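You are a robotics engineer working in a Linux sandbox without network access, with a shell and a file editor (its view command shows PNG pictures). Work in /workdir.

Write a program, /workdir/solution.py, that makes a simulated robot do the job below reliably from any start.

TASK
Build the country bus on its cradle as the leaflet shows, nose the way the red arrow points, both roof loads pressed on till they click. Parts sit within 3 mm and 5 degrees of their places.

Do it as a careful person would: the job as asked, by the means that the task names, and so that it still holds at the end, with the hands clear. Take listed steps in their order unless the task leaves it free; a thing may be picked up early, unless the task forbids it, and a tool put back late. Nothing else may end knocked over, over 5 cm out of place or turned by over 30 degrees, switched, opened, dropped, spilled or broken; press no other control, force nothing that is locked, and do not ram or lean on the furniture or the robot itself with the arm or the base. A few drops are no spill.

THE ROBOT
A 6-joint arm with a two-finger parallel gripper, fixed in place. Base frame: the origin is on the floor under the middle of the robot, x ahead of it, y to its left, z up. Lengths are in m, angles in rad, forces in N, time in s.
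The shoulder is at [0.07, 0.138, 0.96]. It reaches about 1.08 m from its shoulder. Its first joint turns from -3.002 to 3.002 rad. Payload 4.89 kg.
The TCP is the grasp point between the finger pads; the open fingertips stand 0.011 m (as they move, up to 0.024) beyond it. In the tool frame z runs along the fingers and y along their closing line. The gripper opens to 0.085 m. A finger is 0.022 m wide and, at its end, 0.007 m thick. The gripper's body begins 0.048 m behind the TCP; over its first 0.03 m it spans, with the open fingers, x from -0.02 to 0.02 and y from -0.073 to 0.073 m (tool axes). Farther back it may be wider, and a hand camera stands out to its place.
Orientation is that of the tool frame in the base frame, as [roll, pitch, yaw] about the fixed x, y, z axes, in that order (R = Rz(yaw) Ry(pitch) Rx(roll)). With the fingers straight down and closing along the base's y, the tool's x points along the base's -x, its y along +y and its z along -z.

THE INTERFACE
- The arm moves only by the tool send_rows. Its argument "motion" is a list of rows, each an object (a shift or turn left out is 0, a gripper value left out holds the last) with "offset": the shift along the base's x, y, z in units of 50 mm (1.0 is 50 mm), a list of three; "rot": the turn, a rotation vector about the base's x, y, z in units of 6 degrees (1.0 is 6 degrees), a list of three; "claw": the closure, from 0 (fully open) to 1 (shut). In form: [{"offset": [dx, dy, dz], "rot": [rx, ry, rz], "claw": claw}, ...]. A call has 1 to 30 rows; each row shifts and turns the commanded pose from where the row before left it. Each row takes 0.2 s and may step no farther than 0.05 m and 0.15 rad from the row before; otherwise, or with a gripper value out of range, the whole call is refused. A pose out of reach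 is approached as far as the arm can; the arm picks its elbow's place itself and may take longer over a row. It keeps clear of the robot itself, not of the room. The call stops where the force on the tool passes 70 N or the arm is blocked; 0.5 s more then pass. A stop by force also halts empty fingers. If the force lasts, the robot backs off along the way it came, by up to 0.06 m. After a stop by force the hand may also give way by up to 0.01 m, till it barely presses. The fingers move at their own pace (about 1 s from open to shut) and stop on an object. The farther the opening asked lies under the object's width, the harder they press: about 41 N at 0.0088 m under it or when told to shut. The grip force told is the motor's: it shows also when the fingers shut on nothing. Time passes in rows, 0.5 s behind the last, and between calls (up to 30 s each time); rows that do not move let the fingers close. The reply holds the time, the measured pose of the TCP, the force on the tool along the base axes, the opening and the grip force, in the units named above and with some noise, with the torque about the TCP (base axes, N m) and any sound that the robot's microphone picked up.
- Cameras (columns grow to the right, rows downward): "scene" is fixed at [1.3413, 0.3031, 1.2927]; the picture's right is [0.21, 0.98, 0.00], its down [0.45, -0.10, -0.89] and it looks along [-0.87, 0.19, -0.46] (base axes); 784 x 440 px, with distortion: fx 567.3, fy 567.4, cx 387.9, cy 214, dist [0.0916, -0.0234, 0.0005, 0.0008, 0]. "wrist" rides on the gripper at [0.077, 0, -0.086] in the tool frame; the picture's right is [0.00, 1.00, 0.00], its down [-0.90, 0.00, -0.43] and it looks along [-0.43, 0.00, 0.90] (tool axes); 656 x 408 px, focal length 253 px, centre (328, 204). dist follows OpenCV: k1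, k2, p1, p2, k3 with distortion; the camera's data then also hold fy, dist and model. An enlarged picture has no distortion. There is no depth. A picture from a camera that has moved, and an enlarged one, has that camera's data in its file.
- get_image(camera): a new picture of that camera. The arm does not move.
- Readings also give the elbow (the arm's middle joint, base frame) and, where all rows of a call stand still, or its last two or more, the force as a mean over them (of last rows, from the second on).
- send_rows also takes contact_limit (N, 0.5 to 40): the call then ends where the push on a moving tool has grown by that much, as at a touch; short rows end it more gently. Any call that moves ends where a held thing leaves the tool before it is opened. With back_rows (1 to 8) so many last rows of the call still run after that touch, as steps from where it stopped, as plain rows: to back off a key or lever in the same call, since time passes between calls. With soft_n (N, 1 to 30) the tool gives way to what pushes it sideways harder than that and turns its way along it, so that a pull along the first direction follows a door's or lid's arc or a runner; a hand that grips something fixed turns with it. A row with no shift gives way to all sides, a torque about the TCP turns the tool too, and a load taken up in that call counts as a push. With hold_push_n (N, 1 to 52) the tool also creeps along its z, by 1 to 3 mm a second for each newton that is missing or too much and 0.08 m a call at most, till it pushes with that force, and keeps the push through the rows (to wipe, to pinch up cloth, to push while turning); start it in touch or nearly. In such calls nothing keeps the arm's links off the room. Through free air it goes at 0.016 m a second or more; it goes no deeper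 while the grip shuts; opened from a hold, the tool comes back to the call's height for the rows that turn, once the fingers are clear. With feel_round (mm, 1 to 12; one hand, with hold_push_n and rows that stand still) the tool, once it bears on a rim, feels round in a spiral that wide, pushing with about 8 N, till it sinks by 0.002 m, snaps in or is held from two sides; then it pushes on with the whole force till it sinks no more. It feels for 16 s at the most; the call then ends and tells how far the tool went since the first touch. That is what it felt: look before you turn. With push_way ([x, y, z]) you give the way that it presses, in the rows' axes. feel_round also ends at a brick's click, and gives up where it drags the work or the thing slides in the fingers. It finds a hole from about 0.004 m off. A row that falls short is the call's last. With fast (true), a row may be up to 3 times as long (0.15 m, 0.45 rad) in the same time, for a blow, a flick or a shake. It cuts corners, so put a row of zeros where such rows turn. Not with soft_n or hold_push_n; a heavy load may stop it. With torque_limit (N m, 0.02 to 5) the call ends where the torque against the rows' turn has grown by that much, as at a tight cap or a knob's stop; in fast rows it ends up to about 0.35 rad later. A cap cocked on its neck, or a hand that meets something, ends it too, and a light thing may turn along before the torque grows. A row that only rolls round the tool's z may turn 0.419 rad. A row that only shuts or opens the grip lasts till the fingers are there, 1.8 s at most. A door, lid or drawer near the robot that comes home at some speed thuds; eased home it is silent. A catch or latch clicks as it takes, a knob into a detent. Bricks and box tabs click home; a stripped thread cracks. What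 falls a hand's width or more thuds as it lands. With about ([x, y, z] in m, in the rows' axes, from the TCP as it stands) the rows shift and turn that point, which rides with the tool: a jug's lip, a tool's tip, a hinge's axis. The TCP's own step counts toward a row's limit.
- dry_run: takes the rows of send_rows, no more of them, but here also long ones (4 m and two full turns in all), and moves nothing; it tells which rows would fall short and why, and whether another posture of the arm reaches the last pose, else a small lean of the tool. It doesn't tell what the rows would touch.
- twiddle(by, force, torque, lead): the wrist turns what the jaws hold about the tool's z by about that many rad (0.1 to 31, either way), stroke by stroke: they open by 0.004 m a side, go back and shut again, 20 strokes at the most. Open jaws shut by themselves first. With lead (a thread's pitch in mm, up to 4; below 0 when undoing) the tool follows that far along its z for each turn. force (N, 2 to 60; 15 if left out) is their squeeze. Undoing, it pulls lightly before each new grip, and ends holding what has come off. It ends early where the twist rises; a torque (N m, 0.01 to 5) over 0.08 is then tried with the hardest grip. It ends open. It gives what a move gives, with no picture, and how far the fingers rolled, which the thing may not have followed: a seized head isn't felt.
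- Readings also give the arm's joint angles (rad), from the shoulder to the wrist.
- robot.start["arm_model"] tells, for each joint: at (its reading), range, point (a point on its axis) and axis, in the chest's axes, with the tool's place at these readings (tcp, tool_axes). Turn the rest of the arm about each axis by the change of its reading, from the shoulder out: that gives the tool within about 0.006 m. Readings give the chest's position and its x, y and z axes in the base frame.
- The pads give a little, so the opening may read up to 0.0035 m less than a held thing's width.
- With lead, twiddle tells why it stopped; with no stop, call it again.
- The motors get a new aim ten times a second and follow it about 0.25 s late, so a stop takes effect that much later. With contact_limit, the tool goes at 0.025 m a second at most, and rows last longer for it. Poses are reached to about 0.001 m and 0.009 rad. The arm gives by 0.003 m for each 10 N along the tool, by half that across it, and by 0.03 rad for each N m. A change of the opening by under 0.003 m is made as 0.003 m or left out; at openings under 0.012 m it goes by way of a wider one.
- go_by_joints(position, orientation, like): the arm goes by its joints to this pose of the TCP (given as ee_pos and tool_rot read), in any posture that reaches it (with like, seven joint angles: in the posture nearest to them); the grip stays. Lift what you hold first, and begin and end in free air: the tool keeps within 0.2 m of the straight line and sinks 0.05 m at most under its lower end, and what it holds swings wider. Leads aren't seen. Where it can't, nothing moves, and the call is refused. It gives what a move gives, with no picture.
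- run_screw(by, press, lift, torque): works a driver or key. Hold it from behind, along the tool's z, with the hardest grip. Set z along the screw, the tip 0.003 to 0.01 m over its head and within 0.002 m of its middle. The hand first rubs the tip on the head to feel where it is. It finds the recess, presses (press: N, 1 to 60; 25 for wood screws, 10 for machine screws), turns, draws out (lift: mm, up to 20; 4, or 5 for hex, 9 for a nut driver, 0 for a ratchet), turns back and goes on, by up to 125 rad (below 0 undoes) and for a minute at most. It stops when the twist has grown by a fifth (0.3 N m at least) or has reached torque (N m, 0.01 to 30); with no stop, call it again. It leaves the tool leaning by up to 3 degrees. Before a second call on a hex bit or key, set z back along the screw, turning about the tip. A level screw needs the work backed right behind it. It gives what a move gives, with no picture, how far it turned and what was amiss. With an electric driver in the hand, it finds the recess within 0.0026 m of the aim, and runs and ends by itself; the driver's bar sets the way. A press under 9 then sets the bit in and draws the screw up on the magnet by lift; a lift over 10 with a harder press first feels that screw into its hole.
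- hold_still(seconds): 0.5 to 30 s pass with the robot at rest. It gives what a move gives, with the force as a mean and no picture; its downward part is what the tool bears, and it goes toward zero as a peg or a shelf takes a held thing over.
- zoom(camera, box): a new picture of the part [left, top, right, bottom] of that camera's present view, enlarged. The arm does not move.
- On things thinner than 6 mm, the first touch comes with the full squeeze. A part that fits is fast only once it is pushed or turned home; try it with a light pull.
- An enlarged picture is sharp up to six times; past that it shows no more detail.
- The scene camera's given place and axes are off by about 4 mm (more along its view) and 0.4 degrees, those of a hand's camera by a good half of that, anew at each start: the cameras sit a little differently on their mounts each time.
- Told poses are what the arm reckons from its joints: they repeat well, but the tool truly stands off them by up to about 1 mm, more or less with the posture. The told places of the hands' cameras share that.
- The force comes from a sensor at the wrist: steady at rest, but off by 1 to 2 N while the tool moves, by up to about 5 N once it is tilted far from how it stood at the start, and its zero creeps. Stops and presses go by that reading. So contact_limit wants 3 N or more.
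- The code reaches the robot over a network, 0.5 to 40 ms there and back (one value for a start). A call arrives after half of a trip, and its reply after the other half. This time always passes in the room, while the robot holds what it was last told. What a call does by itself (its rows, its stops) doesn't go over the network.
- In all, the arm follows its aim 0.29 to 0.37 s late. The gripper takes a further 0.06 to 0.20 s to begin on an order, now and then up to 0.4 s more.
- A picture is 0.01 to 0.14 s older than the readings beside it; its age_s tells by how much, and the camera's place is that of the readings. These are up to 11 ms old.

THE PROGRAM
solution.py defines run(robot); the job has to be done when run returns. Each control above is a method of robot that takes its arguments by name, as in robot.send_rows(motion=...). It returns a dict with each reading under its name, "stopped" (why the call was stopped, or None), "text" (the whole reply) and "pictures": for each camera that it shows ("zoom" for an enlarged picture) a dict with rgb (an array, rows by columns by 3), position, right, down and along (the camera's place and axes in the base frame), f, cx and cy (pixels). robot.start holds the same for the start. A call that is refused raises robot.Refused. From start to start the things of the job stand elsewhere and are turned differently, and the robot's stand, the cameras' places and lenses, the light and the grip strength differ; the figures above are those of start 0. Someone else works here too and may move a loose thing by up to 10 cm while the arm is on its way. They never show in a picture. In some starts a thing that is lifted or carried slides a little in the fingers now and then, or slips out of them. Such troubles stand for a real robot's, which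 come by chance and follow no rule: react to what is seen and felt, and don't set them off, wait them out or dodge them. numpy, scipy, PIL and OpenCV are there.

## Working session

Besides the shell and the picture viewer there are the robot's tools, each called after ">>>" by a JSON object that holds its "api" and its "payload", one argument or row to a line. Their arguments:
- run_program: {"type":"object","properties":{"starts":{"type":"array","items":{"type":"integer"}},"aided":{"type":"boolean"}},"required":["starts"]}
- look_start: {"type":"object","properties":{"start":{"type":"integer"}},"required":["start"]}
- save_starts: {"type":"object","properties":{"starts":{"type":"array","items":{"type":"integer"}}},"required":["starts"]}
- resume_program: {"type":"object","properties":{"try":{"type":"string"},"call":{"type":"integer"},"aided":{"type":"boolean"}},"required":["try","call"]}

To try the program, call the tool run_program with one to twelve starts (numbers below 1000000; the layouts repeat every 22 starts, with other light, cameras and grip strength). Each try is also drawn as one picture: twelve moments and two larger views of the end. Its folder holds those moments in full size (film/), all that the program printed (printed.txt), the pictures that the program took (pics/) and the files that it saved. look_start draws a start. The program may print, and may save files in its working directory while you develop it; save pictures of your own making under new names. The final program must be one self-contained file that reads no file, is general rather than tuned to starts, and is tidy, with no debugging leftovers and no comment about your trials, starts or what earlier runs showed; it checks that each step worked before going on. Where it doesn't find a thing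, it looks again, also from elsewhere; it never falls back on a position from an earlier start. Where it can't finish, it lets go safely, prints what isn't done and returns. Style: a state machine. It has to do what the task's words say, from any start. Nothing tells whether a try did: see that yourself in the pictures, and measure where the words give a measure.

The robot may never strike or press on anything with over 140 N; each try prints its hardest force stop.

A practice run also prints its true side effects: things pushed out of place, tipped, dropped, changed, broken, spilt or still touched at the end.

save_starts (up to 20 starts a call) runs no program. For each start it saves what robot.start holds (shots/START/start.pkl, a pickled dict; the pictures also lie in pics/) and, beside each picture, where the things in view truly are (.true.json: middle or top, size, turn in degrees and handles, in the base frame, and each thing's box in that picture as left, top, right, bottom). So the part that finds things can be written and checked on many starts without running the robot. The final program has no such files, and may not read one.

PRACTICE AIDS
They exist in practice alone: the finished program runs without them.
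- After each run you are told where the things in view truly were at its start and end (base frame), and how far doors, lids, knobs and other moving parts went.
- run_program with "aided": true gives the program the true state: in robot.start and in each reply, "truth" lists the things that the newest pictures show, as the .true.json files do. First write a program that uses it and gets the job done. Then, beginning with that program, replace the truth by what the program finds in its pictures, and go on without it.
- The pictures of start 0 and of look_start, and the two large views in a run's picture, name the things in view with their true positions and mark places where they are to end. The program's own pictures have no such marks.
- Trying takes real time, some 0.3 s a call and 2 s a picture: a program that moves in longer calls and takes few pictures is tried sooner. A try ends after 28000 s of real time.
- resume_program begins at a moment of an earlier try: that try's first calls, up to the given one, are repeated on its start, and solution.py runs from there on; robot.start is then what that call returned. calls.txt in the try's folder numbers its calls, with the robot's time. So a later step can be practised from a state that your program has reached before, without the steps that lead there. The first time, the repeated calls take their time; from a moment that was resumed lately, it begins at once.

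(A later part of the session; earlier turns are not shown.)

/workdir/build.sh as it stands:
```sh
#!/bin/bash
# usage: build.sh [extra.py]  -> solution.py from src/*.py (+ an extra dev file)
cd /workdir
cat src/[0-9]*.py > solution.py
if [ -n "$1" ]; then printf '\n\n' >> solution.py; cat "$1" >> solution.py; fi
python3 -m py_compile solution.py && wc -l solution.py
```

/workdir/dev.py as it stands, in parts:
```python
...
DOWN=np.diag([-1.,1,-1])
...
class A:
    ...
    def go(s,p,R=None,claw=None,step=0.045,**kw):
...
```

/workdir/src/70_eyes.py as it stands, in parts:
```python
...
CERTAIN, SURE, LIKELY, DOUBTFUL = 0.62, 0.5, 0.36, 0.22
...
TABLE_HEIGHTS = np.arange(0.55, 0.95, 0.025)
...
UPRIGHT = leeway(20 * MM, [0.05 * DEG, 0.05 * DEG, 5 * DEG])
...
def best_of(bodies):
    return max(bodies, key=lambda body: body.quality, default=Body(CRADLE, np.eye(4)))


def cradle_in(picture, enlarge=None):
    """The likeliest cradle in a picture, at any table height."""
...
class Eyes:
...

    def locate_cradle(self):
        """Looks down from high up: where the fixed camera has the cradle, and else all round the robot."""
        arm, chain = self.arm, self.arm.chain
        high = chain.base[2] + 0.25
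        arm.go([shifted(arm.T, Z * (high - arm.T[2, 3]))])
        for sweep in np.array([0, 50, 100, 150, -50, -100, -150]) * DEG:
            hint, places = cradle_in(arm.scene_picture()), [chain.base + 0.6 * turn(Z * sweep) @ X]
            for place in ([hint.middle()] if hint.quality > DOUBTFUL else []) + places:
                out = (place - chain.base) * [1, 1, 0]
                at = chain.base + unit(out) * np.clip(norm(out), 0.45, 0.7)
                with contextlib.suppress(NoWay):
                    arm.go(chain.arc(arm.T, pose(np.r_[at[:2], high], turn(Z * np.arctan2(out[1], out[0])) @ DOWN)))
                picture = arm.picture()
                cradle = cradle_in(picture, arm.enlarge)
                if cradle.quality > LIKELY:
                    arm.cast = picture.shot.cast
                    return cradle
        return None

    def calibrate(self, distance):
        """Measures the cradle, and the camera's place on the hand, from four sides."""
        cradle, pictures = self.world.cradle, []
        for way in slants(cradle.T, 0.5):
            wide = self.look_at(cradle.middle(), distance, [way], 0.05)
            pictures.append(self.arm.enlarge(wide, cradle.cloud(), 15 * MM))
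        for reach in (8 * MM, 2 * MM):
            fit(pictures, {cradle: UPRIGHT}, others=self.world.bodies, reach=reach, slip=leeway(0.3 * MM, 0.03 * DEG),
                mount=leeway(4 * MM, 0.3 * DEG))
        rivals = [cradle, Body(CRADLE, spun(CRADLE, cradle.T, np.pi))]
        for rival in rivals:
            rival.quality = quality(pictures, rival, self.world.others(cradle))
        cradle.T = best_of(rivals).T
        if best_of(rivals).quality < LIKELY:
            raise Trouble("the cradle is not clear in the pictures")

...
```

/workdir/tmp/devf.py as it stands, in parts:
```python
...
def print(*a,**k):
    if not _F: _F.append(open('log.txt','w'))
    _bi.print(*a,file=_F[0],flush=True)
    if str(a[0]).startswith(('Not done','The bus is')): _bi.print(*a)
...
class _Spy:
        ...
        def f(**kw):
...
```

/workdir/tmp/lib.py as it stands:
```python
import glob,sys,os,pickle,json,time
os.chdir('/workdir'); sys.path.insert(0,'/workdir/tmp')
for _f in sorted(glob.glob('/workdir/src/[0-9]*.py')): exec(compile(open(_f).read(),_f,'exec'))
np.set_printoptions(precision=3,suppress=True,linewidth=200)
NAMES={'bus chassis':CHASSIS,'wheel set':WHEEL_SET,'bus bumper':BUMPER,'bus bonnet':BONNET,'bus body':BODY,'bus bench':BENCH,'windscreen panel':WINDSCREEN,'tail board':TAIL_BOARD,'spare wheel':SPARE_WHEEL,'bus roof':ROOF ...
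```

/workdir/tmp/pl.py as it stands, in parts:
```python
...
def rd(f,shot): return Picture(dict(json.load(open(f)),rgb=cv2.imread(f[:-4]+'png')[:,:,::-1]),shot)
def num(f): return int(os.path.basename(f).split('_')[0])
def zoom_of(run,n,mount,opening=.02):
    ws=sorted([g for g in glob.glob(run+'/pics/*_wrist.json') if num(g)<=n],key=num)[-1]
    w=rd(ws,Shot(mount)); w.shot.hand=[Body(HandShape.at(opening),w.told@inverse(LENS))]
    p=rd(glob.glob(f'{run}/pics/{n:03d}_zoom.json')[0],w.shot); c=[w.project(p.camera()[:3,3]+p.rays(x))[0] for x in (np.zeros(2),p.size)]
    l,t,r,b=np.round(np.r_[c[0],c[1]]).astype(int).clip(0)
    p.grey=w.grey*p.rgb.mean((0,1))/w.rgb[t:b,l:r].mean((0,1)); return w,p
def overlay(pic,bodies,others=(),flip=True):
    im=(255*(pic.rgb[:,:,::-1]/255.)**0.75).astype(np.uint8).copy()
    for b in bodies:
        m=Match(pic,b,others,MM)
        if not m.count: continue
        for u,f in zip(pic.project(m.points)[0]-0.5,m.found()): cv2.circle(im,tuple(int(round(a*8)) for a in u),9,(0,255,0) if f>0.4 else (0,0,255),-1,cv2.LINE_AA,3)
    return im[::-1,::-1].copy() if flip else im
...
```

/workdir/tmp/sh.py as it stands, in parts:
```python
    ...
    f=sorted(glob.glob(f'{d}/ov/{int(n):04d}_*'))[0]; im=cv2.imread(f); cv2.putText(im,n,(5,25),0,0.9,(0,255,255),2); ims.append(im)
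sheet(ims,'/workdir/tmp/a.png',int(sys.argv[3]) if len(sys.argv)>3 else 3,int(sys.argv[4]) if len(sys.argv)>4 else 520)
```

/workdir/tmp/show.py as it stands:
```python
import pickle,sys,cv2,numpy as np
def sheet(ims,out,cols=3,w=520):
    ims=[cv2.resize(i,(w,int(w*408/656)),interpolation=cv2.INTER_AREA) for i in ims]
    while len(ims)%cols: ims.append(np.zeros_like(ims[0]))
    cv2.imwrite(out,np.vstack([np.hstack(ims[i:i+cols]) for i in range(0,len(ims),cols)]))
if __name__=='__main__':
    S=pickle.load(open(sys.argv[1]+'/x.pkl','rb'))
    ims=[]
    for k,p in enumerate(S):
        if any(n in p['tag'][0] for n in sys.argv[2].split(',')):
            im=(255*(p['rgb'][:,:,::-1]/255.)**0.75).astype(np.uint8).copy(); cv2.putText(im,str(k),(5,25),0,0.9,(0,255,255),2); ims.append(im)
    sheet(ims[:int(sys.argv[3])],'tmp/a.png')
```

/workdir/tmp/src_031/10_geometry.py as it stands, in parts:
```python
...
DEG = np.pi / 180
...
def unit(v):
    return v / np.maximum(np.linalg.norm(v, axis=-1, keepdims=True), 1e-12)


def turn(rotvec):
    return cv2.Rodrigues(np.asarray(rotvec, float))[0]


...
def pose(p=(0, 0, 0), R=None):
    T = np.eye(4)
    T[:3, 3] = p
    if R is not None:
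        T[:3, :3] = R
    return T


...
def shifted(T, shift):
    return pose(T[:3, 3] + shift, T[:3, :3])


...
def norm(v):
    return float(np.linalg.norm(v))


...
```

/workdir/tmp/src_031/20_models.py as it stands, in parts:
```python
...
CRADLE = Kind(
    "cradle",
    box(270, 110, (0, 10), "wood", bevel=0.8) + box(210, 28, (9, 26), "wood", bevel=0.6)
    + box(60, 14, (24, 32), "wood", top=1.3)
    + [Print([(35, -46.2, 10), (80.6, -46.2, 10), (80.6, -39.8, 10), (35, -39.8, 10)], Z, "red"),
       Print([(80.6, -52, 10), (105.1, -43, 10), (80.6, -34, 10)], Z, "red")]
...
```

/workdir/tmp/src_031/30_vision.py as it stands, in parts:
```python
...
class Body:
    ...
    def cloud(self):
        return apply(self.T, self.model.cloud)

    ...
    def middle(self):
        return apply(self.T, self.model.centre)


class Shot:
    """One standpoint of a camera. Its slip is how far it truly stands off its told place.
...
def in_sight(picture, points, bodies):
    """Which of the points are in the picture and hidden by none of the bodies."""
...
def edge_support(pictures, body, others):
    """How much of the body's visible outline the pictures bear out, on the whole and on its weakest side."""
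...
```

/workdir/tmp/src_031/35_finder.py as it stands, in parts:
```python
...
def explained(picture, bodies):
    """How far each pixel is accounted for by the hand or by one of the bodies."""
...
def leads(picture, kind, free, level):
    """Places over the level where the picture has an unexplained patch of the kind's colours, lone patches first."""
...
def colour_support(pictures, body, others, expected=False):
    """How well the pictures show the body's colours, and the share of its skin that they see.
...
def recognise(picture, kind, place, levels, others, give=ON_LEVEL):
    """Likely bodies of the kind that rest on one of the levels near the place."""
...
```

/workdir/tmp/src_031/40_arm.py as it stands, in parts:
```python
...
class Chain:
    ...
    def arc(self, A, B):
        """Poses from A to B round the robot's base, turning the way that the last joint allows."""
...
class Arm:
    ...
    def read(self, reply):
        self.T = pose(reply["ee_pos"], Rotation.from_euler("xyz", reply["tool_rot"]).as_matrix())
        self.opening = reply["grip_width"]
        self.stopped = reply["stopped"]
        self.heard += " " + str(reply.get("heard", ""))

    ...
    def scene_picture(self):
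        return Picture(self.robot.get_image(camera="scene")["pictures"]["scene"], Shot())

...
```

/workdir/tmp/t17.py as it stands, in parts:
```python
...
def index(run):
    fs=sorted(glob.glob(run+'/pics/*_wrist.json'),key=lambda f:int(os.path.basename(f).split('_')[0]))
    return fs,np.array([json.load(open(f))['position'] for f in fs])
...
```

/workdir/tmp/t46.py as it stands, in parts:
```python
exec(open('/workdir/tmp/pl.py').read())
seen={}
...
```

```bash
cd /workdir && cat src/30_vision.py; cat src/60_world.py
```

```text
# ---------------------------------------------------------------- pictures and pose fitting

class Body:
    """A thing of some kind, or a bare shape, at a pose."""

    def __init__(self, kind, T):
        self.kind, self.model, self.T = kind, getattr(kind, "model", kind), T
        self.quality = 0.0

    def cloud(self):
        return apply(self.T, self.model.cloud)

    def share_in(self, other):
        """How much of this body lies well inside the other."""
        if norm(self.middle() - other.middle()) > self.model.radius + other.model.radius:
            return 0.0
        core = apply(inverse(other.T) @ self.T, self.model.skin - 2 * MM * self.model.skin_normals)
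        return np.mean(other.model.colour_at(core) != "")

    def cuts(self, other):
        return self.share_in(other) > 0.05

    def middle(self):
        return apply(self.T, self.model.centre)


class Shot:
    """One standpoint of a camera. Its slip is how far it truly stands off its told place.

    Where the camera's colour cast is not given, it is taken from the first picture.
    """

    def __init__(self, mount=None, hand=(), cast=None):
        self.mount = np.eye(4) if mount is None else mount
        self.hand, self.cast = list(hand), cast
        self.slip = np.zeros(6)


class Picture:
    def __init__(self, data, shot):
        self.shot, self.f, self.centre = shot, data["f"], np.array([data["cx"], data["cy"]])
        rgb = np.ascontiguousarray(data["rgb"], np.float32)
        if shot.cast is None:
            shot.cast = colour_cast(rgb)
        self.rgb = np.round(rgb / shot.cast).clip(0, 255).astype(np.uint8)
        if data.get("dist") is not None:
            K = np.array([[self.f, 0, data["cx"]], [0, data.get("fy", self.f), data["cy"]], [0, 0, 1]])
            self.rgb = cv2.undistort(self.rgb, K, np.array(data["dist"], float))
        axes = Rotation.from_matrix(np.array([data["right"], data["down"], data["along"]]).T)
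        self.told = pose(data["position"], axes.as_matrix())
        self.size = np.array(self.rgb.shape[1::-1])
        self.grey = table_grey(self.rgb)
        self._slopes = self._tints = None

    def camera(self):
        return nudged(self.told @ self.shot.mount, self.shot.slip)

    def project(self, points):
        """The points' pixels and depths."""
        q = apply(inverse(self.camera()), points)
        depth = np.maximum(q[..., 2], 1e-3)
        return q[..., :2] / depth[..., None] * self.f + self.centre, depth

    def rays(self, pixels):
        flat = (np.asarray(pixels, float) - self.centre) / self.f
        return np.concatenate([flat, np.ones_like(flat[..., :1])], -1) @ self.camera()[:3, :3].T

    def shows(self, pixels, margin=3):
        return ((pixels > margin) & (pixels < self.size - 1 - margin)).all(-1)

    def on_level(self, pixels, height):
        """Where the pixels' rays meet the level plane of that height."""
        eye, rays = self.camera()[:3, 3], self.rays(pixels)
        return eye + rays * (height - eye[2]) / np.minimum(rays[..., 2:], -1e-3)

    def reduced(self, factor):
        """A coarser copy."""
        small = copy.copy(self)
        small.rgb = cv2.resize(self.rgb, None, fx=1 / factor, fy=1 / factor, interpolation=cv2.INTER_AREA)
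        small.f, small.centre, small.size = self.f / factor, self.centre / factor, np.array(small.rgb.shape[1::-1])
        small._slopes = small._tints = None
        return small

    def slopes(self):
        """The colour gradients across and down, on a scale that lifts the dark tones."""
        if self._slopes is None:
            tone = cv2.GaussianBlur((self.rgb.astype(np.float32) / 255 + 0.02) ** 0.7, (0, 0), 0.9)
            self._slopes = [cv2.Scharr(tone, -1, dx, 1 - dx, scale=1 / 32) for dx in (1, 0)]
        return self._slopes

    def tints(self):
        """Hue, saturation and value, with the table's grey as white."""
        if self._tints is None:
            smooth = cv2.GaussianBlur(self.rgb.astype(np.float32), (0, 0), 0.8)
            grey = self.grey.astype(np.float32)
            self._tints = cv2.cvtColor(stretched(smooth) / stretched(grey), cv2.COLOR_RGB2HSV)
            self._tints[..., 2] = (smooth / grey).max(2)
        return self._tints

    def silhouette(self, solids, T):
        """Which pixels the solids cover at that pose, and a rim round them."""
        mask = np.zeros(self.rgb.shape[:2], np.uint8)
        for solid in solids:
            pixels, depth = self.project(apply(T, solid.corners))
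            if depth.min() > 5 * MM:
                cv2.fillConvexPoly(mask, cv2.convexHull(np.floor(pixels).astype(np.int32)), 1)
        return cv2.dilate(mask, np.ones((5, 5), np.uint8)) > 0


def stretched(rgb):
    """Undoes the way in which a camera squeezes bright tones, which would shift their hues."""
    return rgb + 2.44 * np.maximum(rgb - 105, 0) ** 3 / 255 ** 2


def colour_cast(rgb):
    """A camera's gains for red, green and blue, taking the plainest bright surfaces in its picture as grey."""
    smooth = cv2.blur(rgb, (9, 9))
    level = smooth.mean(2)
    roughness = cv2.blur(np.abs(cv2.GaussianBlur(rgb.mean(2), (0, 0), 1.2) - level), (9, 9)) / (level + 1) ** 2
    colours = smooth[roughness <= np.percentile(roughness, 15)] + 1
    return np.median(colours / colours.mean(1, keepdims=True), 0)


def table_grey(rgb):
    """The colour of the commonest grey in a picture, which is the table's."""
    pixels = rgb[::5, ::5].reshape(-1, 3).clip(1).astype(float)
    chroma = np.log(pixels) - np.log(pixels).mean(1, keepdims=True)
    usable, grey = (pixels.min(1) > 50) & (pixels.max(1) < 250), np.full(3, 128.0)
    for radius in (0.25, 0.15, 0.08, 0.05, 0.05):
        near = usable & (np.linalg.norm(chroma - np.log(grey) + np.log(grey).mean(), axis=1) < radius)
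        if near.any():
            grey = np.median(pixels[near], 0)
    return grey


def sample(image, pixels):
    """The image's values at a 2-d array of pixel positions, given from the picture's corner."""
    return cv2.remap(image, (pixels - 0.5).astype(np.float32), None, cv2.INTER_LINEAR)


def in_sight(picture, points, bodies):
    """Which of the points are in the picture and hidden by none of the bodies."""
    eye = picture.camera()[:3, 3]
    seen = picture.shows(picture.project(points)[0])
    for body in list(bodies) + picture.shot.hand:
        which = np.flatnonzero(seen)
        to = body.middle() - eye
        if len(which) and (to @ to - (unit(points[which] - eye) @ to) ** 2).min() < body.model.radius ** 2:
            seen[which] = ~hidden_by(body.model.solids, body.T, eye, points[which])
    return seen


def visible_edges(picture, body, others, most=None):
    """The body's edge samples in the picture: points, normals in the picture and rim flags."""
    eye = picture.camera()[:3, 3]
    points, tangents, rim = body.model.outline(apply(inverse(body.T), eye))
    points, tangents = apply(body.T, points), tangents @ body.T[:3, :3].T
    keep = np.abs((unit(points - eye) * tangents).sum(1)) < 0.95
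    if most:
        keep &= np.arange(len(keep)) * 0.618034 % 1 < 2 * most / len(body.model.edge_rows)
    keep[keep] = in_sight(picture, points[keep], [body] + [b for b in others if b is not body])
    points, tangents = points[keep], tangents[keep]
    along = unit(picture.project(points + tangents * 0.1 * MM)[0] - picture.project(points)[0])
    return points, along[:, ::-1] * [-1, 1], rim[keep]


EDGE_CONTRAST = 0.012


class Match:
    """The edges that a picture shows near a body's own edges."""

    def __init__(self, picture, body, others, reach):
        self.picture, self.body = picture, body
        self.points, normals, self.rim = visible_edges(picture, body, others)
        self.count = len(self.points)
        if not self.count:
            return
        pixels, depth = picture.project(self.points)
        self.pixels, self.normals, self.pixel = pixels, normals, depth / picture.f
        span = int(np.clip(reach / np.median(self.pixel), 3, 60)) + 1
        line = pixels[:, None] + normals[:, None] * np.arange(-span, span + 1)[:, None]
        side = normals[:, None, ::-1] * [-1.5, 1.5]
        gx, gy = (sum(sample(g, line + k * side) for k in (-1, 0, 1)) / 3 for g in picture.slopes())
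        nx, ny = normals[:, 0, None, None], normals[:, 1, None, None]
        response = np.linalg.norm(gx * nx + gy * ny, axis=2) - 0.7 * np.linalg.norm(gy * nx - gx * ny, axis=2)
        before, here, after = response[:, :-2], response[:, 1:-1], response[:, 2:]
        peaks = np.where((here > before) & (here >= after), np.maximum(here, 0), 0)
        where = np.arange(1 - span, span) + 0.5 * (before - after) / np.minimum(before + after - 2 * here, -1e-9)
        best = np.argsort(-peaks, axis=1)[:, :5]
        height = np.take_along_axis(peaks, best, 1)
        self.strength = height ** 2 / (height ** 2 + EDGE_CONTRAST ** 2)
        self.offsets = np.where(height > 0, np.take_along_axis(where, best, 1), 0) * self.pixel[:, None]
        flat = (pixels - picture.centre) / picture.f
        self.across = np.c_[normals, -(normals * flat).sum(1)] @ picture.camera()[:3, :3].T

    def jacobian(self, pivot):
        return np.c_[self.across, np.cross(self.points - pivot, self.across)]

    def pull(self, moved, blur):
        """For each sample, the offset of the edge that it belongs to and a weight."""
        blur = np.maximum(blur, 0.8 * self.pixel)[:, None]
        like = self.strength * np.exp(-0.5 * ((self.offsets - moved[:, None]) / blur) ** 2)
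        total = like.sum(1) + 1e-12
        noise = np.hypot(0.6 * MM, 1.5 * self.pixel) * np.sqrt(2 * MM / self.body.model.step)
        return (like * self.offsets).sum(1) / total, total / (total + 0.15) / noise ** 2

    def found(self):
        """For each sample, how surely the picture has an edge right there."""
        close = np.abs(self.offsets) < np.maximum(0.5 * MM, 1.1 * self.pixel)[:, None]
        return (self.strength * close).max(1)


def leeway(shift, angle, R=None):
    """The information matrix of a pose that is known to these sigmas, in the axes R."""
    axes = np.kron(np.eye(2), np.eye(3) if R is None else R[:3, :3])
    return axes @ np.diag(np.r_[np.broadcast_to(shift, 3), np.broadcast_to(angle, 3)] ** -2.0) @ axes.T


def fit(pictures, loose, fixed=(), others=(), reach=2 * MM, slip=None, mount=None):
    """Moves the loose bodies till their edges lie on those in the pictures.

    loose maps each body to the leeway of its present pose. The fixed bodies are matched but stay
    put; the others only hide things. With slip or mount (leeways) each shot's standpoint, or the
    camera's place on the hand, is fitted too.
    """
    shots = list(dict.fromkeys(picture.shot for picture in pictures))
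    index = {item: 6 * k for k, item in enumerate(list(loose) + (shots if slip is not None else []))}
    size = 6 * len(index) + 6
    prior = np.zeros((size, size))
    for item, k in index.items():
        prior[k:k + 6, k:k + 6] = loose.get(item, slip)
    prior[-6:, -6:] = leeway(1e-7, 1e-7) if mount is None else mount
    scene = list(dict.fromkeys([*loose, *fixed, *others]))
    total = np.zeros(size)
    blurs = [reach]
    while blurs[-1] > 0.25 * MM:
        blurs.append(max(blurs[-1] * 0.5, 0.25 * MM))
    for blur in blurs:
        terms = []
        for picture in pictures:
            camera = picture.camera()
            for body in [*loose, *fixed]:
                match = Match(picture, body, scene, 2.5 * blur + 0.5 * MM)
                if not match.count:
                    continue
                J = np.zeros((match.count, size))
                by_camera = -match.jacobian(camera[:3, 3])
                J[:, -6:] = by_camera @ np.kron(np.eye(2), camera[:3, :3])
                if body in index:
                    J[:, index[body]:index[body] + 6] = match.jacobian(body.T[:3, 3])
                if picture.shot in index:
                    J[:, index[picture.shot]:index[picture.shot] + 6] = by_camera
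                terms.append((match, J))
        step = np.zeros(size)
        for share in (1.0, 1.0, 0.85, 0.85, 0.7, 0.7, 0.6, 0.6):
            H, g = prior.copy(), -prior @ total
            for match, J in terms:
                offset, weight = match.pull(J @ step, blur * share)
                H += J.T @ (J * weight[:, None])
                g += J.T @ (weight * offset)
            step = np.linalg.solve(H, g)
        total += step
        for item, k in index.items():
            if item in loose:
                item.T = nudged(item.T, step[k:k + 6])
            else:
                item.slip = item.slip + step[k:k + 6]
        if mount is not None:
            shots[0].mount[:] = shots[0].mount @ nudged(np.eye(4), step[-6:])


def edge_support(pictures, body, others):
    """How much of the body's visible outline the pictures bear out, on the whole and on its weakest side."""
    compass = np.array([np.cos(np.arange(8) * np.pi / 4), np.sin(np.arange(8) * np.pi / 4)])
    found, weights, sides = [], [], []
    for picture in pictures:
        match = Match(picture, body, others, MM)
        if match.count:
            outward = np.sign((match.normals * (match.pixels - match.pixels.mean(0))).sum(1, keepdims=True))
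            found.append(match.found())
            weights.append(np.where(match.rim, 1.0, 0.4))
            sides.append(np.maximum(outward * match.normals @ compass, 0) ** 2)
    if not found:
        return 0.0
    found, weights = np.concatenate(found), np.concatenate(weights)
    sides, whole = np.vstack(sides) * weights[:, None], found @ weights / weights.sum()
    return float(np.sqrt(whole * ((found @ sides + whole / 2) / (sides.sum(0) + 0.5)).min()))


# ---------------------------------------------------------------- what is known of the table

# The corners of the area round the cradle that the survey sees well, and how tall a thing on the table may be.
WORK_AREA = np.array([(-0.58, -0.40), (0.64, 0.40)])
TALLEST = 0.29


class World:
    """The table, the bodies that have been recognised on it, and the clutter that has not."""

    def __init__(self, chain):
        self.chain, self.cradle, self.bodies = chain, None, []
        self.relief, self.ground = np.zeros((0, 3)), np.zeros((0, 3))
        self.headroom, self._clutter = TALLEST, None
        self.built, self.lost, self.seats = [], {}, []

    @property
    def table(self):
        return self.cradle.T[2, 3]

    def add(self, body):
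        self.bodies.append(body)
        self.account_for(body.cloud())

    def forget(self, body):
        """Drops a body that is not where it was, and notes where to begin looking for it."""
        self.bodies.remove(body)
        self.lost[body.kind] = body.middle()
        if body in self.built:
            self.built.remove(body)

    def loose(self):
        return [body for body in self.bodies if body.kind in KIT and body not in self.built]

    def lacks(self, kind):
        return sum(body.kind is kind for body in self.bodies) < kind.count

    def others(self, body):
        return [other for other in self.bodies if other is not body]

    def open_seats(self, kind):
        """Bodies of the kind as they would stand in those of its seats that are not yet filled."""
        seats = [Body(kind, seat.T) for seat in self.seats if seat.kind is kind]
        return [seat for seat in seats if not any(seat.cuts(body) for body in self.built if body.kind is kind)]

    def account_for(self, cloud):
        """Notes that a known thing has stood there, so that its place is table and not clutter."""
        self.ground = np.vstack([self.ground, cloud[::7]])
        self._clutter = None

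    def add_relief(self, points):
        local = apply(inverse(self.cradle.T), points)
        self.relief = np.vstack([self.relief, points[(local[:, 2] > 12 * MM) & (np.abs(local[:, :2]) < 0.8).all(1)]])
        self._clutter = None

    def clutter(self):
        """Columns of points under the relief that no known thing accounts for, and the space that is not surveyed."""
        if self._clutter is None:
            strange = cKDTree(self.ground[:, :2]).query(self.relief[:, :2], distance_upper_bound=0.02)[0] > 18 * MM
            local = apply(inverse(self.cradle.T), self.relief[strange])
            self._clutter = apply(self.cradle.T, np.vstack([columns(local), unsurveyed()]))
        return self._clutter

    def tall_clutter(self):
        """A search tree of the clutter that stands higher than any part."""
        clutter = self.clutter()
        tops = cKDTree(clutter[clutter[:, 2] > self.table + 100 * MM, :2])
        return cKDTree(clutter[tops.query(clutter[:, :2])[0] < MM])

    def obstacles(self, without=None):
        """All but the given body. What has been built is measured well and gets a small margin."""
        clouds = [(body.cloud(), 1.0 * MM if body in self.built else 2 * MM) for body in self.others(without)]
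        clouds.append((self.clutter(), 5 * MM))
        return Obstacles(self.chain, self.table + self.headroom, np.vstack([cloud for cloud, _ in clouds]),
                         np.concatenate([np.full(len(cloud), margin) for cloud, margin in clouds]))

    def in_work_area(self, place):
        local = apply(inverse(self.cradle.T), place)[:2]
        return (WORK_AREA[0] < local).all() and (local < WORK_AREA[1]).all()

    def levels(self, place, eye, without=None):
        """The heights of the table and of the upward faces on which a thing seen at that place may lie."""
        heights = [self.table]
        for body in self.others(without):
            skin = apply(body.T, body.model.skin[body.model.skin_normals @ body.T[2, :3] > 0.95])
            aside = [np.linalg.norm(np.cross(skin + 15 * MM * Z - place, way), axis=1) for way in (Z, unit(eye - place))]
            near = skin[np.minimum(*aside) < 15 * MM, 2]
            for height in np.sort(near):
                if np.sum(np.abs(near - height) < MM) > 5 and np.abs(np.array(heights) - height).min() > 4 * MM:
                    heights.append(height)
        return heights

    def within_table(self, places):
        """How far the places lie inside the part of the table on which things have been seen."""
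        outline = ConvexHull(self.ground[:, :2]).equations
        return -(places[:, :2] @ outline[:, :2].T + outline[:, 2]).max(1)

    def free_spots(self, body, count):
        """The roomiest places on the table that are in easy reach."""
        low, high, radius = self.ground.min(0), self.ground.max(0), body.model.radius
        spots = np.array(list(itertools.product(np.arange(low[0], high[0], 0.015), np.arange(low[1], high[1], 0.015))))
        within_table = self.within_table(spots)
        room = cKDTree(self.obstacles(body).points[:, :2]).query(spots)[0]
        away = np.linalg.norm(spots - self.chain.base[:2], axis=1)
        merit = (np.minimum(room - radius, 0.09) + 0.3 * np.minimum(within_table - radius, 0.02)
                 - 0.5 * np.maximum(np.abs(away - EASY_REACH) - 0.1, 0)
                 - 0.05 * np.linalg.norm(spots - body.middle()[:2], axis=1))
        merit[(room < min(radius, 35 * MM)) | (within_table < min(radius, 35 * MM) / 2)] = -np.inf
        chosen = []
        while len(chosen) < count and np.isfinite(merit.max()):
            chosen.append(spots[np.argmax(merit)])
            merit[np.linalg.norm(spots - chosen[-1], axis=1) < 0.08] = -np.inf
        return chosen


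def unsurveyed():
    """Points on a wall and a lid that shut off the table beyond each end of the work area."""
    section = [(0.0, height) for height in np.arange(0, TALLEST, 0.015)] + [(out, TALLEST) for out in np.arange(0, 0.3, 0.015)]
    return np.array([(end + np.sign(end) * out, y, height)
                     for end in WORK_AREA[:, 0] for y in np.arange(*WORK_AREA[:, 1], 0.015) for out, height in section])


def columns(points):
    """Fills the space under the points. A tall thing is taken to be as tall all along its length."""
    cell, half = 8 * MM, 101
    top, index = np.zeros((2 * half, 2 * half), np.float32), np.floor(points[:, :2] / cell).astype(int) + half
    voxels, counts = np.unique(np.c_[index, np.round(points[:, 2] / cell)].astype(int), axis=0, return_counts=True)
    np.maximum.at(top, tuple(voxels[counts >= 4, :2].T), voxels[counts >= 4, 2] * cell)
    labels, _ = ndimage.label(ndimage.binary_dilation(top > 0))
    area, tallest = np.bincount(labels[top > 0], minlength=labels.max() + 1), np.zeros(labels.max() + 1)
    np.maximum.at(tallest, labels, top)
    top[(area < np.where(tallest < 30 * MM, 16, 6))[labels]] = 0
    top = ndimage.grey_closing(top, 5)
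    labels, count = ndimage.label(ndimage.binary_dilation(top > 0.09, iterations=2))
    everywhere = np.argwhere(top >= 0)
    for label in range(1, count + 1):
        cells = np.argwhere((labels == label) & (top > 0.09))
        if len(cells) > 60:
            axes = np.linalg.svd(cells - cells.mean(0), full_matrices=False)[2].T
            along, across = (cells @ axes).T
            u, v = (everywhere @ axes).T
            covered = (u > along.min() - 1) & (u < along.max() + 1) & (v > across.min()) & (v < across.max())
            profile = [top[tuple(cells[np.abs(across - place) < 1].T)].max(initial=0) for place in v[covered]]
            np.maximum.at(top, tuple(everywhere[covered].T), profile)
    cells = np.argwhere(top > 0)
    heights = top[tuple(cells.T)]
    return np.vstack([np.c_[(cells + 0.5 - half) * cell, heights - drop][heights > drop] for drop in np.arange(0, 0.4, 0.025)])
```

```bash
cd /workdir && cat > tmp/t40.py <<'EOF'
exec(open('/workdir/tmp/pl.py').read())
run='runs/033_start187'
sc=rd(run+'/pics/002_scene.json',Shot())
for pl in leads(sc,CRADLE,1-explained(sc,()),TABLE_HEIGHTS.mean())[:6]:
    print('scene lead',pl,[ (round(b.quality,2),b.middle().round(3).tolist()) for b in (recognise(sc,CRADLE,pl,TABLE_HEIGHTS,(),UPRIGHT) if norm(pl[:2])<1.3 else [])])
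ims=[overlay(sc,[cradle_in(sc)],flip=False)]
w,p=zoom_of(run,9,np.eye(4),0.085)
pls=[pl for pl in leads(w,CRADLE,1-explained(w,()),TABLE_HEIGHTS.mean())[:6] if norm(pl[:2])<1.3]
print(pls)
ims.append(overlay(w,[]))
for n,pl in zip((9,10,11),pls):
    w,p=zoom_of(run,n,np.eye(4),0.085)
    bs=recognise(p,CRADLE,pl,TABLE_HEIGHTS,(),UPRIGHT)
    print(n,pl,[(round(b.quality,2),b.middle().round(3).tolist(),np.round(colour_support([p],b,()),2).tolist(),round(edge_support([p],b,()),2)) for b in bs])
    ims.append(overlay(p,[best_of(bs)] if bs else []))
sheet(ims,'/workdir/tmp/a.png',2,700)
EOF
OMP_NUM_THREADS=1 python3 tmp/t40.py; sed -n 1,25p runs/033_start187/calls.txt | cut -c1-200
```

```text
scene lead [0.767 0.105 0.753] [(np.float64(0.18), [0.729, 0.315, 0.615]), (np.float64(0.13), [0.707, 0.415, 0.567]), (np.float64(0.17), [0.69, 0.39, 0.584]), (np.float64(0.22), [0.385, 0.779, 0.551])]
scene lead [-301.495  207.935   31.409] []
scene lead [0.93  0.341 0.753] [(np.float64(0.09), [0.743, 1.09, 0.561])]
scene lead [ 0.412 -0.213  0.753] []
scene lead [0.501 5.571 0.753] []
scene lead [ 0.295 -0.39   0.753] []
[array([0.416, 0.549, 0.753]), array([0.771, 0.241, 0.753]), array([0.814, 0.756, 0.753])]
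9 [0.416 0.549 0.753] []
10 [0.771 0.241 0.753] [(np.float64(0.27), [0.824, 0.091, 0.564], [0.61, 0.02], 0.44), (np.float64(0.49), [0.824, 0.089, 0.572], [0.88, 0.02], 0.56)]
11 [0.814 0.756 0.753] [(np.float64(0.02), [0.987, 0.876, 0.564], [0.45, 0.22], 0.05)]
1 2.1 s send_rows
2 2.1 s get_image
3 15.8 s send_rows
4 22.4 s send_rows
5 23.2 s send_rows
6 23.2 s get_image
7 23.3 s zoom
8 24.7 s zoom
9 25.9 s zoom
10 34.1 s send_rows
11 36.1 s send_rows
12 36.2 s get_image
13 36.2 s zoom
14 40.5 s send_rows
15 40.5 s get_image
16 40.5 s zoom
17 44.8 s send_rows
18 44.8 s get_image
19 44.8 s zoom
20 46.9 s send_rows
21 46.9 s get_image
22 46.9 s zoom
23 49.4 s send_rows
24 50.3 s send_rows
25 51.6 s send_rows
```

View /workdir/tmp/a.png

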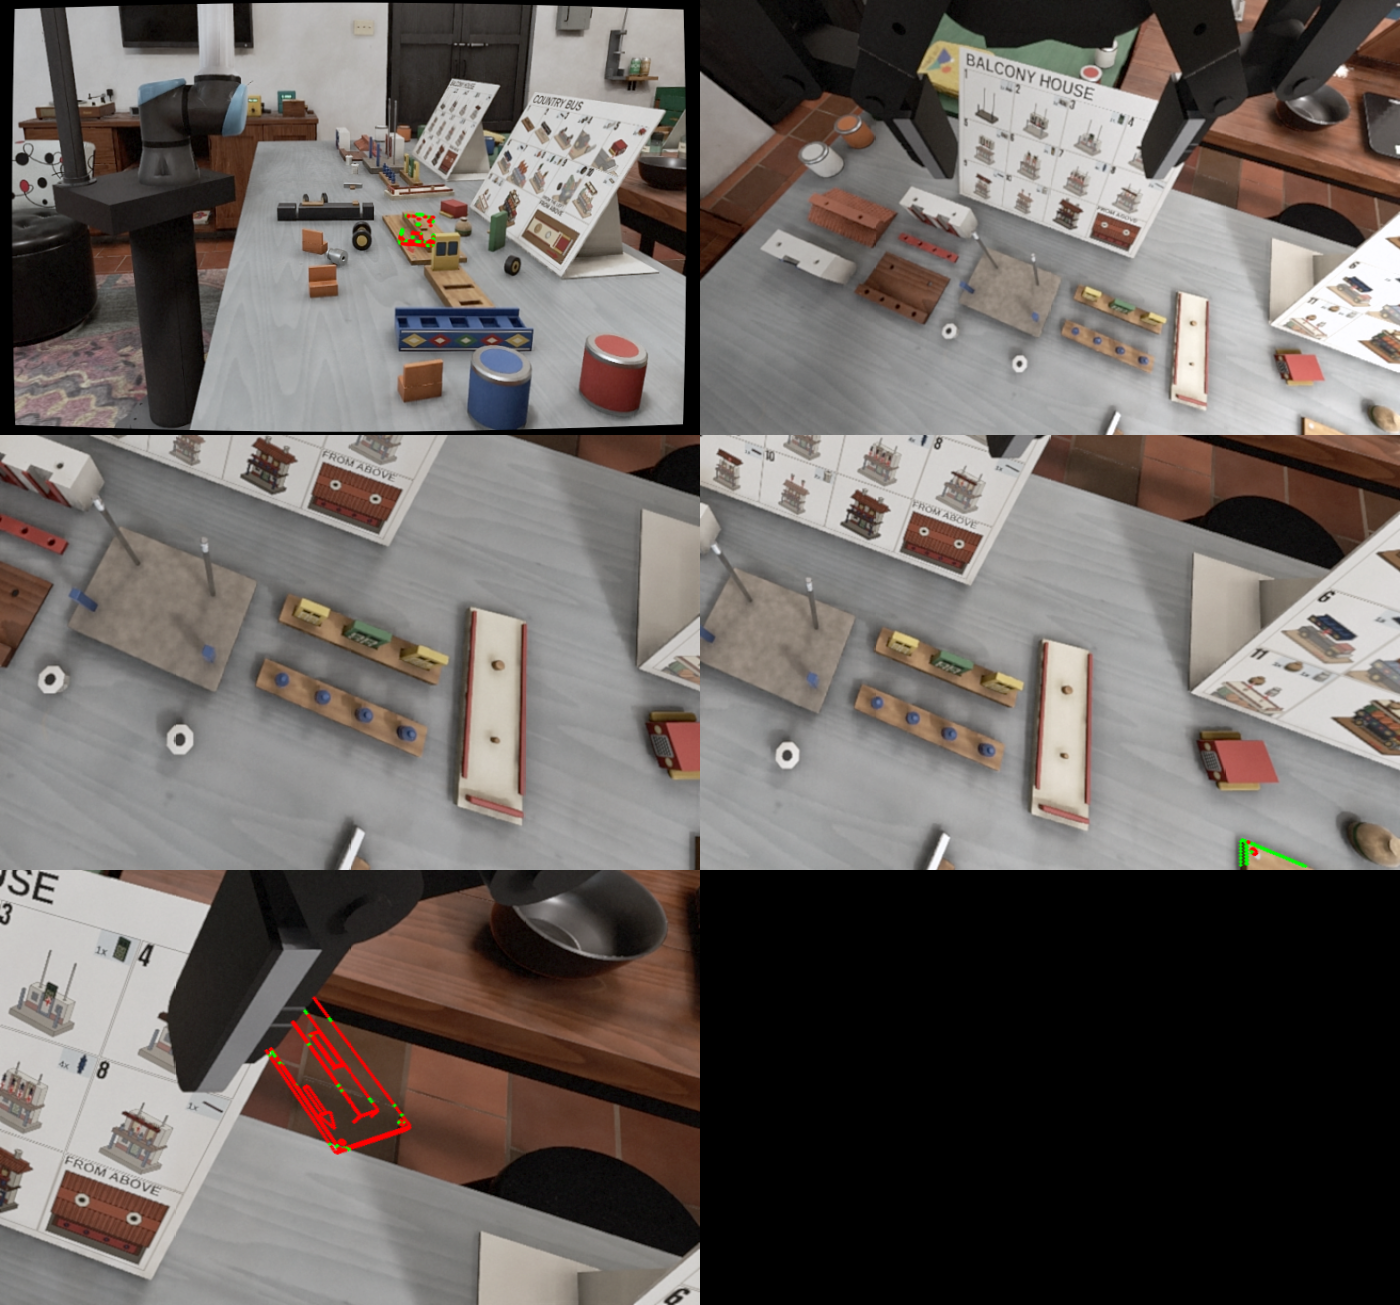

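```bash
cd /workdir && cat > tmp/t41.py <<'EOF'
exec(open('/workdir/tmp/pl.py').read())
runs=[r for r in sorted(glob.glob('runs/0[23]*_start*')) if os.path.exists(r+'/pics/002_scene.json')]
runs=runs[int(sys.argv[1])::2]
for run in runs:
    fs=sorted(glob.glob(run+'/pics/*.json'),key=num)
    fs=[f for f in fs if not f.endswith('true.json') and num(f)>2]
    k=[i for i,f in enumerate(fs) if 'wrist' in f]
    zs=[num(f) for f in fs[k[0]+1:k[1]] if 'zoom' in f]
    if not zs: print(run,'no zooms'); continue
    sc=rd(run+'/pics/002_scene.json',Shot()); h=cradle_in(sc)
    w,p=zoom_of(run,zs[0],np.eye(4),0.085)
    pls=[pl for pl in leads(w,CRADLE,1-explained(w,()),TABLE_HEIGHTS.mean())[:6] if norm(pl[:2])<1.3]
    out=[]
    for n,pl in zip(zs,pls):
        w,p=zoom_of(run,n,np.eye(4),0.085)
        for b in recognise(p,CRADLE,pl,TABLE_HEIGHTS,(),UPRIGHT):
            out.append((b,colour_support([p],b,())[1],in_sight(w,b.cloud(),()).mean()))
    out.sort(key=lambda o:-o[0].quality)
    b=out[0][0] if out else h
    false=[o for o in out if norm(o[0].middle()-b.middle())>0.05]
    print(run[5:],'hint %.2f d %3.0f'%(h.quality,1000*norm(h.middle()-b.middle())),'| q %.2f seen %.2f sight %.2f'%(b.quality,*out[0][1:]) if out else 'none',b.T[:3,3].round(3),'| false',[(round(float(o[0].quality),2),round(float(o[2]),2)) for o in false[:2]],flush=True)
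EOF
export OMP_NUM_THREADS=1; (python3 tmp/t41.py 0 > tmp/o0.txt 2>&1 &) ; timeout 550 python3 tmp/t41.py 1 > tmp/o1.txt 2>&1; sleep 10; sort tmp/o0.txt tmp/o1.txt
```

```text
029_start146 hint 0.60 d   8 | q 0.90 seen 0.38 sight 1.00 [0.277 0.676 0.745] | false []
029_start157 hint 0.48 d   3 | q 0.88 seen 0.38 sight 1.00 [0.333 0.626 0.736] | false [(0.02, 0.06)]
029_start158 hint 0.67 d  15 | q 0.71 seen 0.38 sight 1.00 [0.429 0.675 0.735] | false []
029_start159 hint 0.43 d  15 | q 0.86 seen 0.38 sight 1.00 [0.382 0.579 0.735] | false [(0.18, 0.24), (0.08, 0.07)]
029_start160 hint 0.57 d  16 | q 0.88 seen 0.38 sight 1.00 [0.28  0.623 0.736] | false []
029_start168 hint 0.58 d  11 | q 0.88 seen 0.38 sight 1.00 [0.28  0.676 0.734] | false []
030_start161 hint 0.64 d   9 | q 0.86 seen 0.38 sight 1.00 [0.383 0.578 0.741] | false [(0.06, 0.27), (0.05, 0.25)]
030_start162 hint 0.66 d   9 | q 0.80 seen 0.38 sight 1.00 [0.285 0.725 0.737] | false [(0.1, 0.3), (0.08, 0.34)]
030_start163 hint 0.53 d   7 | q 0.88 seen 0.38 sight 1.00 [0.377 0.575 0.739] | false [(0.14, 0.23), (0.08, 0.18)]
030_start164 hint 0.61 d   9 | q 0.90 seen 0.38 sight 1.00 [0.48 0.57 0.74] | false [(0.08, 0.18)]
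030_start165 hint 0.52 d  40 | q 0.89 seen 0.38 sight 1.00 [0.713 0.174 0.742] | false [(0.15, 0.18), (0.11, 0.15)]
030_start166 hint 0.32 d  15 | q 0.86 seen 0.38 sight 1.00 [ 0.579 -0.327  0.741] | false [(0.09, 0.28), (0.05, 0.31)]
030_start167 hint 0.48 d  11 | q 0.84 seen 0.38 sight 1.00 [0.327 0.677 0.738] | false []
030_start168 hint 0.58 d  11 | q 0.89 seen 0.38 sight 1.00 [0.28  0.676 0.734] | false [(0.03, 0.09)]
030_start169 hint 0.71 d  13 | q 0.91 seen 0.38 sight 1.00 [0.379 0.579 0.741] | false [(0.1, 0.19), (0.08, 0.16)]
030_start170 hint 0.63 d  15 | q 0.89 seen 0.38 sight 1.00 [0.422 0.578 0.74 ] | false [(0.08, 0.19)]
030_start171 hint 0.45 d   8 | q 0.88 seen 0.38 sight 1.00 [0.382 0.57  0.743] | false [(0.21, 0.28), (0.21, 0.25)]
030_start172 hint 0.57 d  20 | q 0.89 seen 0.38 sight 1.00 [0.357 0.601 0.739] | false [(0.15, 1.0), (0.13, 0.13)]
031_start173 hint 0.36 d 248 | q 0.68 seen 0.37 sight 1.00 [0.329 0.625 0.738] | false [(0.08, 1.0)]
031_start174 hint 0.63 d   1 | q 0.90 seen 0.38 sight 1.00 [0.33  0.574 0.737] | false [(0.11, 0.06), (0.09, 0.17)]
031_start175 hint 0.63 d  10 | q 0.77 seen 0.38 sight 1.00 [0.381 0.675 0.737] | false [(0.09, 0.38), (0.03, 0.32)]
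031_start176 hint 0.59 d   7 | q 0.90 seen 0.38 sight 1.00 [0.382 0.574 0.734] | false [(0.08, 0.29), (0.06, 0.3)]
031_start177 hint 0.55 d  11 | q 0.86 seen 0.38 sight 1.00 [0.329 0.578 0.738] | false [(0.03, 0.11), (0.02, 0.08)]
031_start178 hint 0.31 d 445 | q 0.85 seen 0.33 sight 0.98 [0.379 0.573 0.738] | false [(0.16, 0.72), (0.15, 0.66)]
031_start179 hint 0.31 d 453 | q 0.87 seen 0.33 sight 0.98 [0.331 0.624 0.741] | false [(0.07, 0.09), (0.03, 0.27)]
031_start180 hint 0.54 d  20 | q 0.78 seen 0.38 sight 1.00 [0.431 0.675 0.74 ] | false [(0.09, 1.0), (0.01, 0.16)]
031_start181 hint 0.51 d   5 | q 0.89 seen 0.38 sight 1.00 [0.378 0.578 0.735] | false [(0.23, 0.25), (0.07, 0.32)]
031_start182 hint 0.64 d   5 | q 0.88 seen 0.38 sight 1.00 [0.28  0.625 0.735] | false []
031_start183 hint 0.56 d  20 | q 0.88 seen 0.38 sight 1.00 [0.381 0.576 0.736] | false [(0.15, 0.24), (0.08, 0.18)]
031_start184 hint 0.57 d   4 | q 0.84 seen 0.38 sight 1.00 [0.28  0.725 0.739] | false []
033_start177 hint 0.54 d  11 | q 0.84 seen 0.38 sight 1.00 [0.329 0.578 0.738] | false []
033_start185 hint 0.64 d   9 | q 0.89 seen 0.38 sight 1.00 [0.378 0.572 0.744] | false [(0.05, 0.38)]
033_start186 hint 0.56 d   5 | q 0.88 seen 0.38 sight 1.00 [0.477 0.573 0.742] | false [(0.05, 0.25), (0.04, 0.19)]
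033_start187 hint 0.22 d 818 | q 0.49 seen 0.02 sight 0.06 [0.824 0.089 0.556] | false [(0.02, 0.75)]
033_start188 hint 0.60 d   4 | q 0.89 seen 0.38 sight 1.00 [ 0.576 -0.329  0.738] | false [(0.07, 0.24)]
033_start189 hint 0.52 d  15 | q 0.83 seen 0.38 sight 1.00 [0.339 0.676 0.736] | false []
033_start190 hint 0.70 d   4 | q 0.89 seen 0.38 sight 1.00 [0.282 0.676 0.738] | false []
033_start192 hint 0.64 d   4 | q 0.88 seen 0.38 sight 1.00 [0.431 0.576 0.736] | false [(0.07, 0.27), (0.06, 0.17)]
```

```bash
cd /workdir && python3 - <<'EOF'
p='src/70_eyes.py'; s=open(p).read()
a=s.index('    def locate_cradle(self):'); b=s.index('    def calibrate(self, distance):')
s=s[:a]+'''    def look_down(self, place):
        """Rises above all that may stand on the table, goes toward the place and takes a picture."""
        arm, chain = self.arm, self.arm.chain
        high, out = chain.base[2] + 0.25, (place - chain.base) * [1, 1, 0]
        at = chain.base + unit(out) * np.clip(norm(out), 0.45, 0.7)
        with contextlib.suppress(NoWay):
            arm.go([shifted(arm.T, Z * (high - arm.T[2, 3]))])
        with contextlib.suppress(NoWay):
            arm.go(chain.arc(arm.T, pose(np.r_[at[:2], high], turn(Z * np.arctan2(out[1], out[0])) @ DOWN)))
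        return arm.picture()

    def locate_cradle(self):
        """Looks where the fixed camera has the cradle, and else all round the robot.

        Only a sight of the whole cradle counts. A glimpse of it tells where to look next.
        """
        arm = self.arm
        for sweep in np.array([0, 50, 100, 150, -50, -100, -150]) * DEG:
            hint, places = cradle_in(arm.scene_picture()), [arm.chain.base + 0.6 * turn(Z * sweep) @ X]
            for place in ([hint.middle()] if hint.quality > DOUBTFUL else []) + places:
                for _ in range(2):
                    picture = self.look_down(place)
                    cradle = cradle_in(picture, arm.enlarge)
                    if cradle.quality > LIKELY and in_sight(picture, cradle.cloud(), ()).mean() > 0.9:
                        arm.cast = picture.shot.cast
                        return cradle
                    if cradle.quality < DOUBTFUL:
                        break
                    place = cradle.middle()
        return None

'''+s[b:]
open(p,'w').write(s)
EOF
cat tmp/dev.py | head -80; grep -n "def difference" -A8 src/10_geometry.py; cat runs/033_start187/calls.txt | sed -n 25,40p
```

```text
# ---- dev only: tracing
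import time as _t, os as _os, pickle as _pk, builtins as _bi
_np=np.set_printoptions(precision=2,suppress=True,linewidth=200)
_S={'t':0,'n':0,'job':None,'pics':[],'drop':False}; _INJECT=0.0; _rng=np.random.default_rng()
_F=[]
def print(*a,**k):
    if not _F: _F.append(open('log.txt','w'))
    _bi.print(*a,file=_F[0],flush=True)
    if str(a[0]).startswith(('Not done','The bus is')): _bi.print(*a)
def _overlay(pic,bodies,others,name):
    im=(255*(pic.rgb[:,:,::-1]/255.)**0.75).astype(np.uint8).copy()
    for b in bodies:
        m=Match(pic,b,others,MM)
        if not m.count: continue
        for u,f in zip(pic.project(m.points)[0]-0.5,m.found()): cv2.circle(im,tuple(int(round(a*8)) for a in u),8,(0,255,0) if f>0.4 else (0,0,255),-1,cv2.LINE_AA,3)
    _os.makedirs('ov',exist_ok=True); cv2.imwrite(f'ov/{_S["n"]:04d}_{name}.jpg'.replace(' ','_'),im[::-1,::-1])
def _log(*a): print(f'[{_S["t"]:6.1f} #{_S["n"]}]',*a)
def _state_of(j):
    w=j.world; B=w.bodies
    return dict(n=_S['n'],T=j.arm.T,opening=j.arm.opening,mount=j.arm.mount.copy(),bodies=[(b.kind.name,b.T.copy(),b.quality) for b in B],built=[B.index(b) for b in w.built],
        body=B.index(j.body) if j.body in B else None,step=j.steps.index(j.step) if False else [s is j.step for s in j.steps],steps=[B.index(s.body) if s.body in B else None for s in j.steps],ground=w.ground.astype(np.float32),failures=list(j.failures))
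def _dump(name,**d):
    _os.makedirs('snap',exist_ok=True); _pk.dump(d,open(f'snap/{name}.pkl'.replace(' ','_'),'wb'))
class _Spy:
    def __init__(s,r): s.r=r; s.start=r.start; s.Refused=r.Refused; s.claw=0.
    def __getattr__(s,k):
        def f(**kw):
            drop=k=='send_rows' and _S['drop'] and len(kw['motion'])>7
            if drop:
                i=int(_rng.integers(3,len(kw['motion'])-2)); m=[dict(r) for r in kw['motion'][:i+2]]; m[i]['claw']=max(0.,s.claw-0.3); kw=dict(kw,motion=m); _S['drop']=False
            elif k=='send_rows':
                for r in kw['motion']: s.claw=r.get('claw',s.claw)
            rep=getattr(s.r,k)(**kw); _S['n']+=1
            if drop: rep=dict(s.r.send_rows(motion=[{'claw':s.claw},{}]),stopped='injected: the held thing left the tool'); _S['n']+=1
            _S['t']=rep.get('time_s',_S['t'])
            if k in('get_image','zoom'):
                p=rep['pictures']['zoom' if k=='zoom' else kw['camera']]; _S['pics'].append((k,kw,dict(p,rgb=cv2.imencode('.jpg',np.asarray(p['rgb']),[1,97])[1]))); del _S['pics'][:-12]
            if k=='send_rows':
                snd=[l for l in rep['text'].split('\n') if any(w in l.lower() for w in ('sound','click','thud','heard','short'))]
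                if rep['stopped'] or snd: _log('   stop:',str(rep['stopped']).replace('the force on the tool changed by as much as was asked','touch').replace('stopped in ','').split(';')[0][:90],kw.get('contact_limit'),'F',np.array(rep['ft_force']),'w',rep['grip_width'],snd or '')
            return rep
        return f
def _wrap(cls,name,after,before=None):
    old=getattr(cls,name)
    def new(self,*a,**k):
        c=_t.process_time()
        if before: before(self,*a,**k)
        try: r=old(self,*a,**k)
        except Trouble as e:
            _log(name,'TROUBLE',e); raise
        after(self,r,_t.process_time()-c,*a,**k); return r
    new.__name__=name; setattr(cls,name,new)
def _d(A,B,F=None):
    d=difference(A,B); R=(B if F is None else F)[:3,:3]; return np.r_[d[:3]@R/MM,d[3:]@R/DEG]
def _state(name):
    def after(j,r,c,*a,**k):
        x=''
        if name=='plan':
            _dump(f'{_S["n"]:04d}_plan',**_state_of(j))
            if j.leg:
                a_,g,c_=j.leg; Ta,oa=a_.tool(g); Tc,oc=c_.tool(g)
                x=f'w{a_.grips.widths[g]*1e3:.0f} c{a_.grips.costs[g]:.1f}+{a_.best[g]:.1f}+{c_.best[g]:.1f} lean {np.arccos(-Ta[2,2].clip(-1,1))/DEG:.0f}>{np.arccos(-Tc[2,2].clip(-1,1))/DEG:.0f} open {oa*1e3:.0f} seat={j.seated(j.step,c_.T)}'+(' tip' if c_.sequel is not c_ else '')
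        if name=='pick' and j.hold is not None:
            x=f'opening {j.arm.opening*1e3:.1f} of {j.hold.width*1e3:.1f}'; _S['ih']=j.hold.in_hand
            _S['drop']=j.step.tries==1 and _rng.random()<_INJECT
        if name=='carry': _S['drop']=False
        if name in('snug','nudge'): x=str(_S.get('felt'))
        if name=='insert': x=f'{_d(j.body.T,j.hold.target,j.world.cradle.T)}'
        if name=='verify': x=f'{_d(j.body.kind.twin_near(j.body.T,j.seat(j.step)),j.seat(j.step))} q {j.body.quality:.2f}'; _overlay(_S['pic'],[j.body],j.world.bodies,'ver_'+j.body.kind.name)
        if name=='survey':
            x=' '.join(f'{b.kind.name}:{b.quality:.2f}' for b in j.world.bodies)+f' lacks {[k.name for k in KIT if j.world.lacks(k)]}'; _dump('relief',relief=j.world.relief.astype(np.float32),start={k:v for k,v in j.arm.robot.start.items() if k!='pictures'})
        if name not in('align','carry','release','find') or (r.__name__ not in('insert','align','verify','plan')): _log(name,j.step.kind.name if j.step else '','->',r.__name__ if r else None,f'cpu {c:.1f}',x)
        _S['job']=j
    return after
for _n in 'locate survey find plan pick carry align insert release press verify recover review finish divert make_room lower drag snug nudge'.split():
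    if hasattr(Job,_n): _wrap(Job,_n,_state(_n))
_wrap(Eyes,'calibrate',lambda e,r,c,d:_log('  mount',_d(e.arm.mount,np.eye(4)),'cradle',e.world.cradle.T[:3,3]*1e3,round(rotvec(e.world.cradle.T)[2]/DEG,2)))
_ez=Arm.enlarge
def _enl(self,*a):
    _S['pic']=_ez(self,*a); return _S['pic']
65:def difference(A, B):
66-    """The delta that takes pose B to pose A."""
67-    return np.r_[A[:3, 3] - B[:3, 3], rotvec(A[:3, :3] @ B[:3, :3].T)]
68-
69-
70-def align(a, b):
71-    """The smallest rotation that takes direction a to direction b."""
72-    axis = np.cross(a, b)
73-    if np.linalg.norm(axis) < 1e-9:
25 51.6 s send_rows
26 51.7 s get_image
27 64.2 s send_rows
28 66.5 s send_rows
29 66.5 s get_image
30 66.5 s zoom
31 68.2 s zoom
32 69.6 s zoom
33 78.1 s send_rows
34 80.9 s send_rows
35 80.9 s get_image
36 81.0 s zoom
37 82.5 s zoom
38 84.4 s zoom
39 86.0 s zoom
40 91.9 s send_rows
```

```bash
cd /workdir && ./build.sh tmp/dev.py && python3 -c "import ast;ast.parse(open('solution.py').read())"; df -h /workdir | tail -1; du -sh runs
```

```text
2713 solution.py
/dev/vda        252G  7.4G   74G  10% /
5.5G	runs
```

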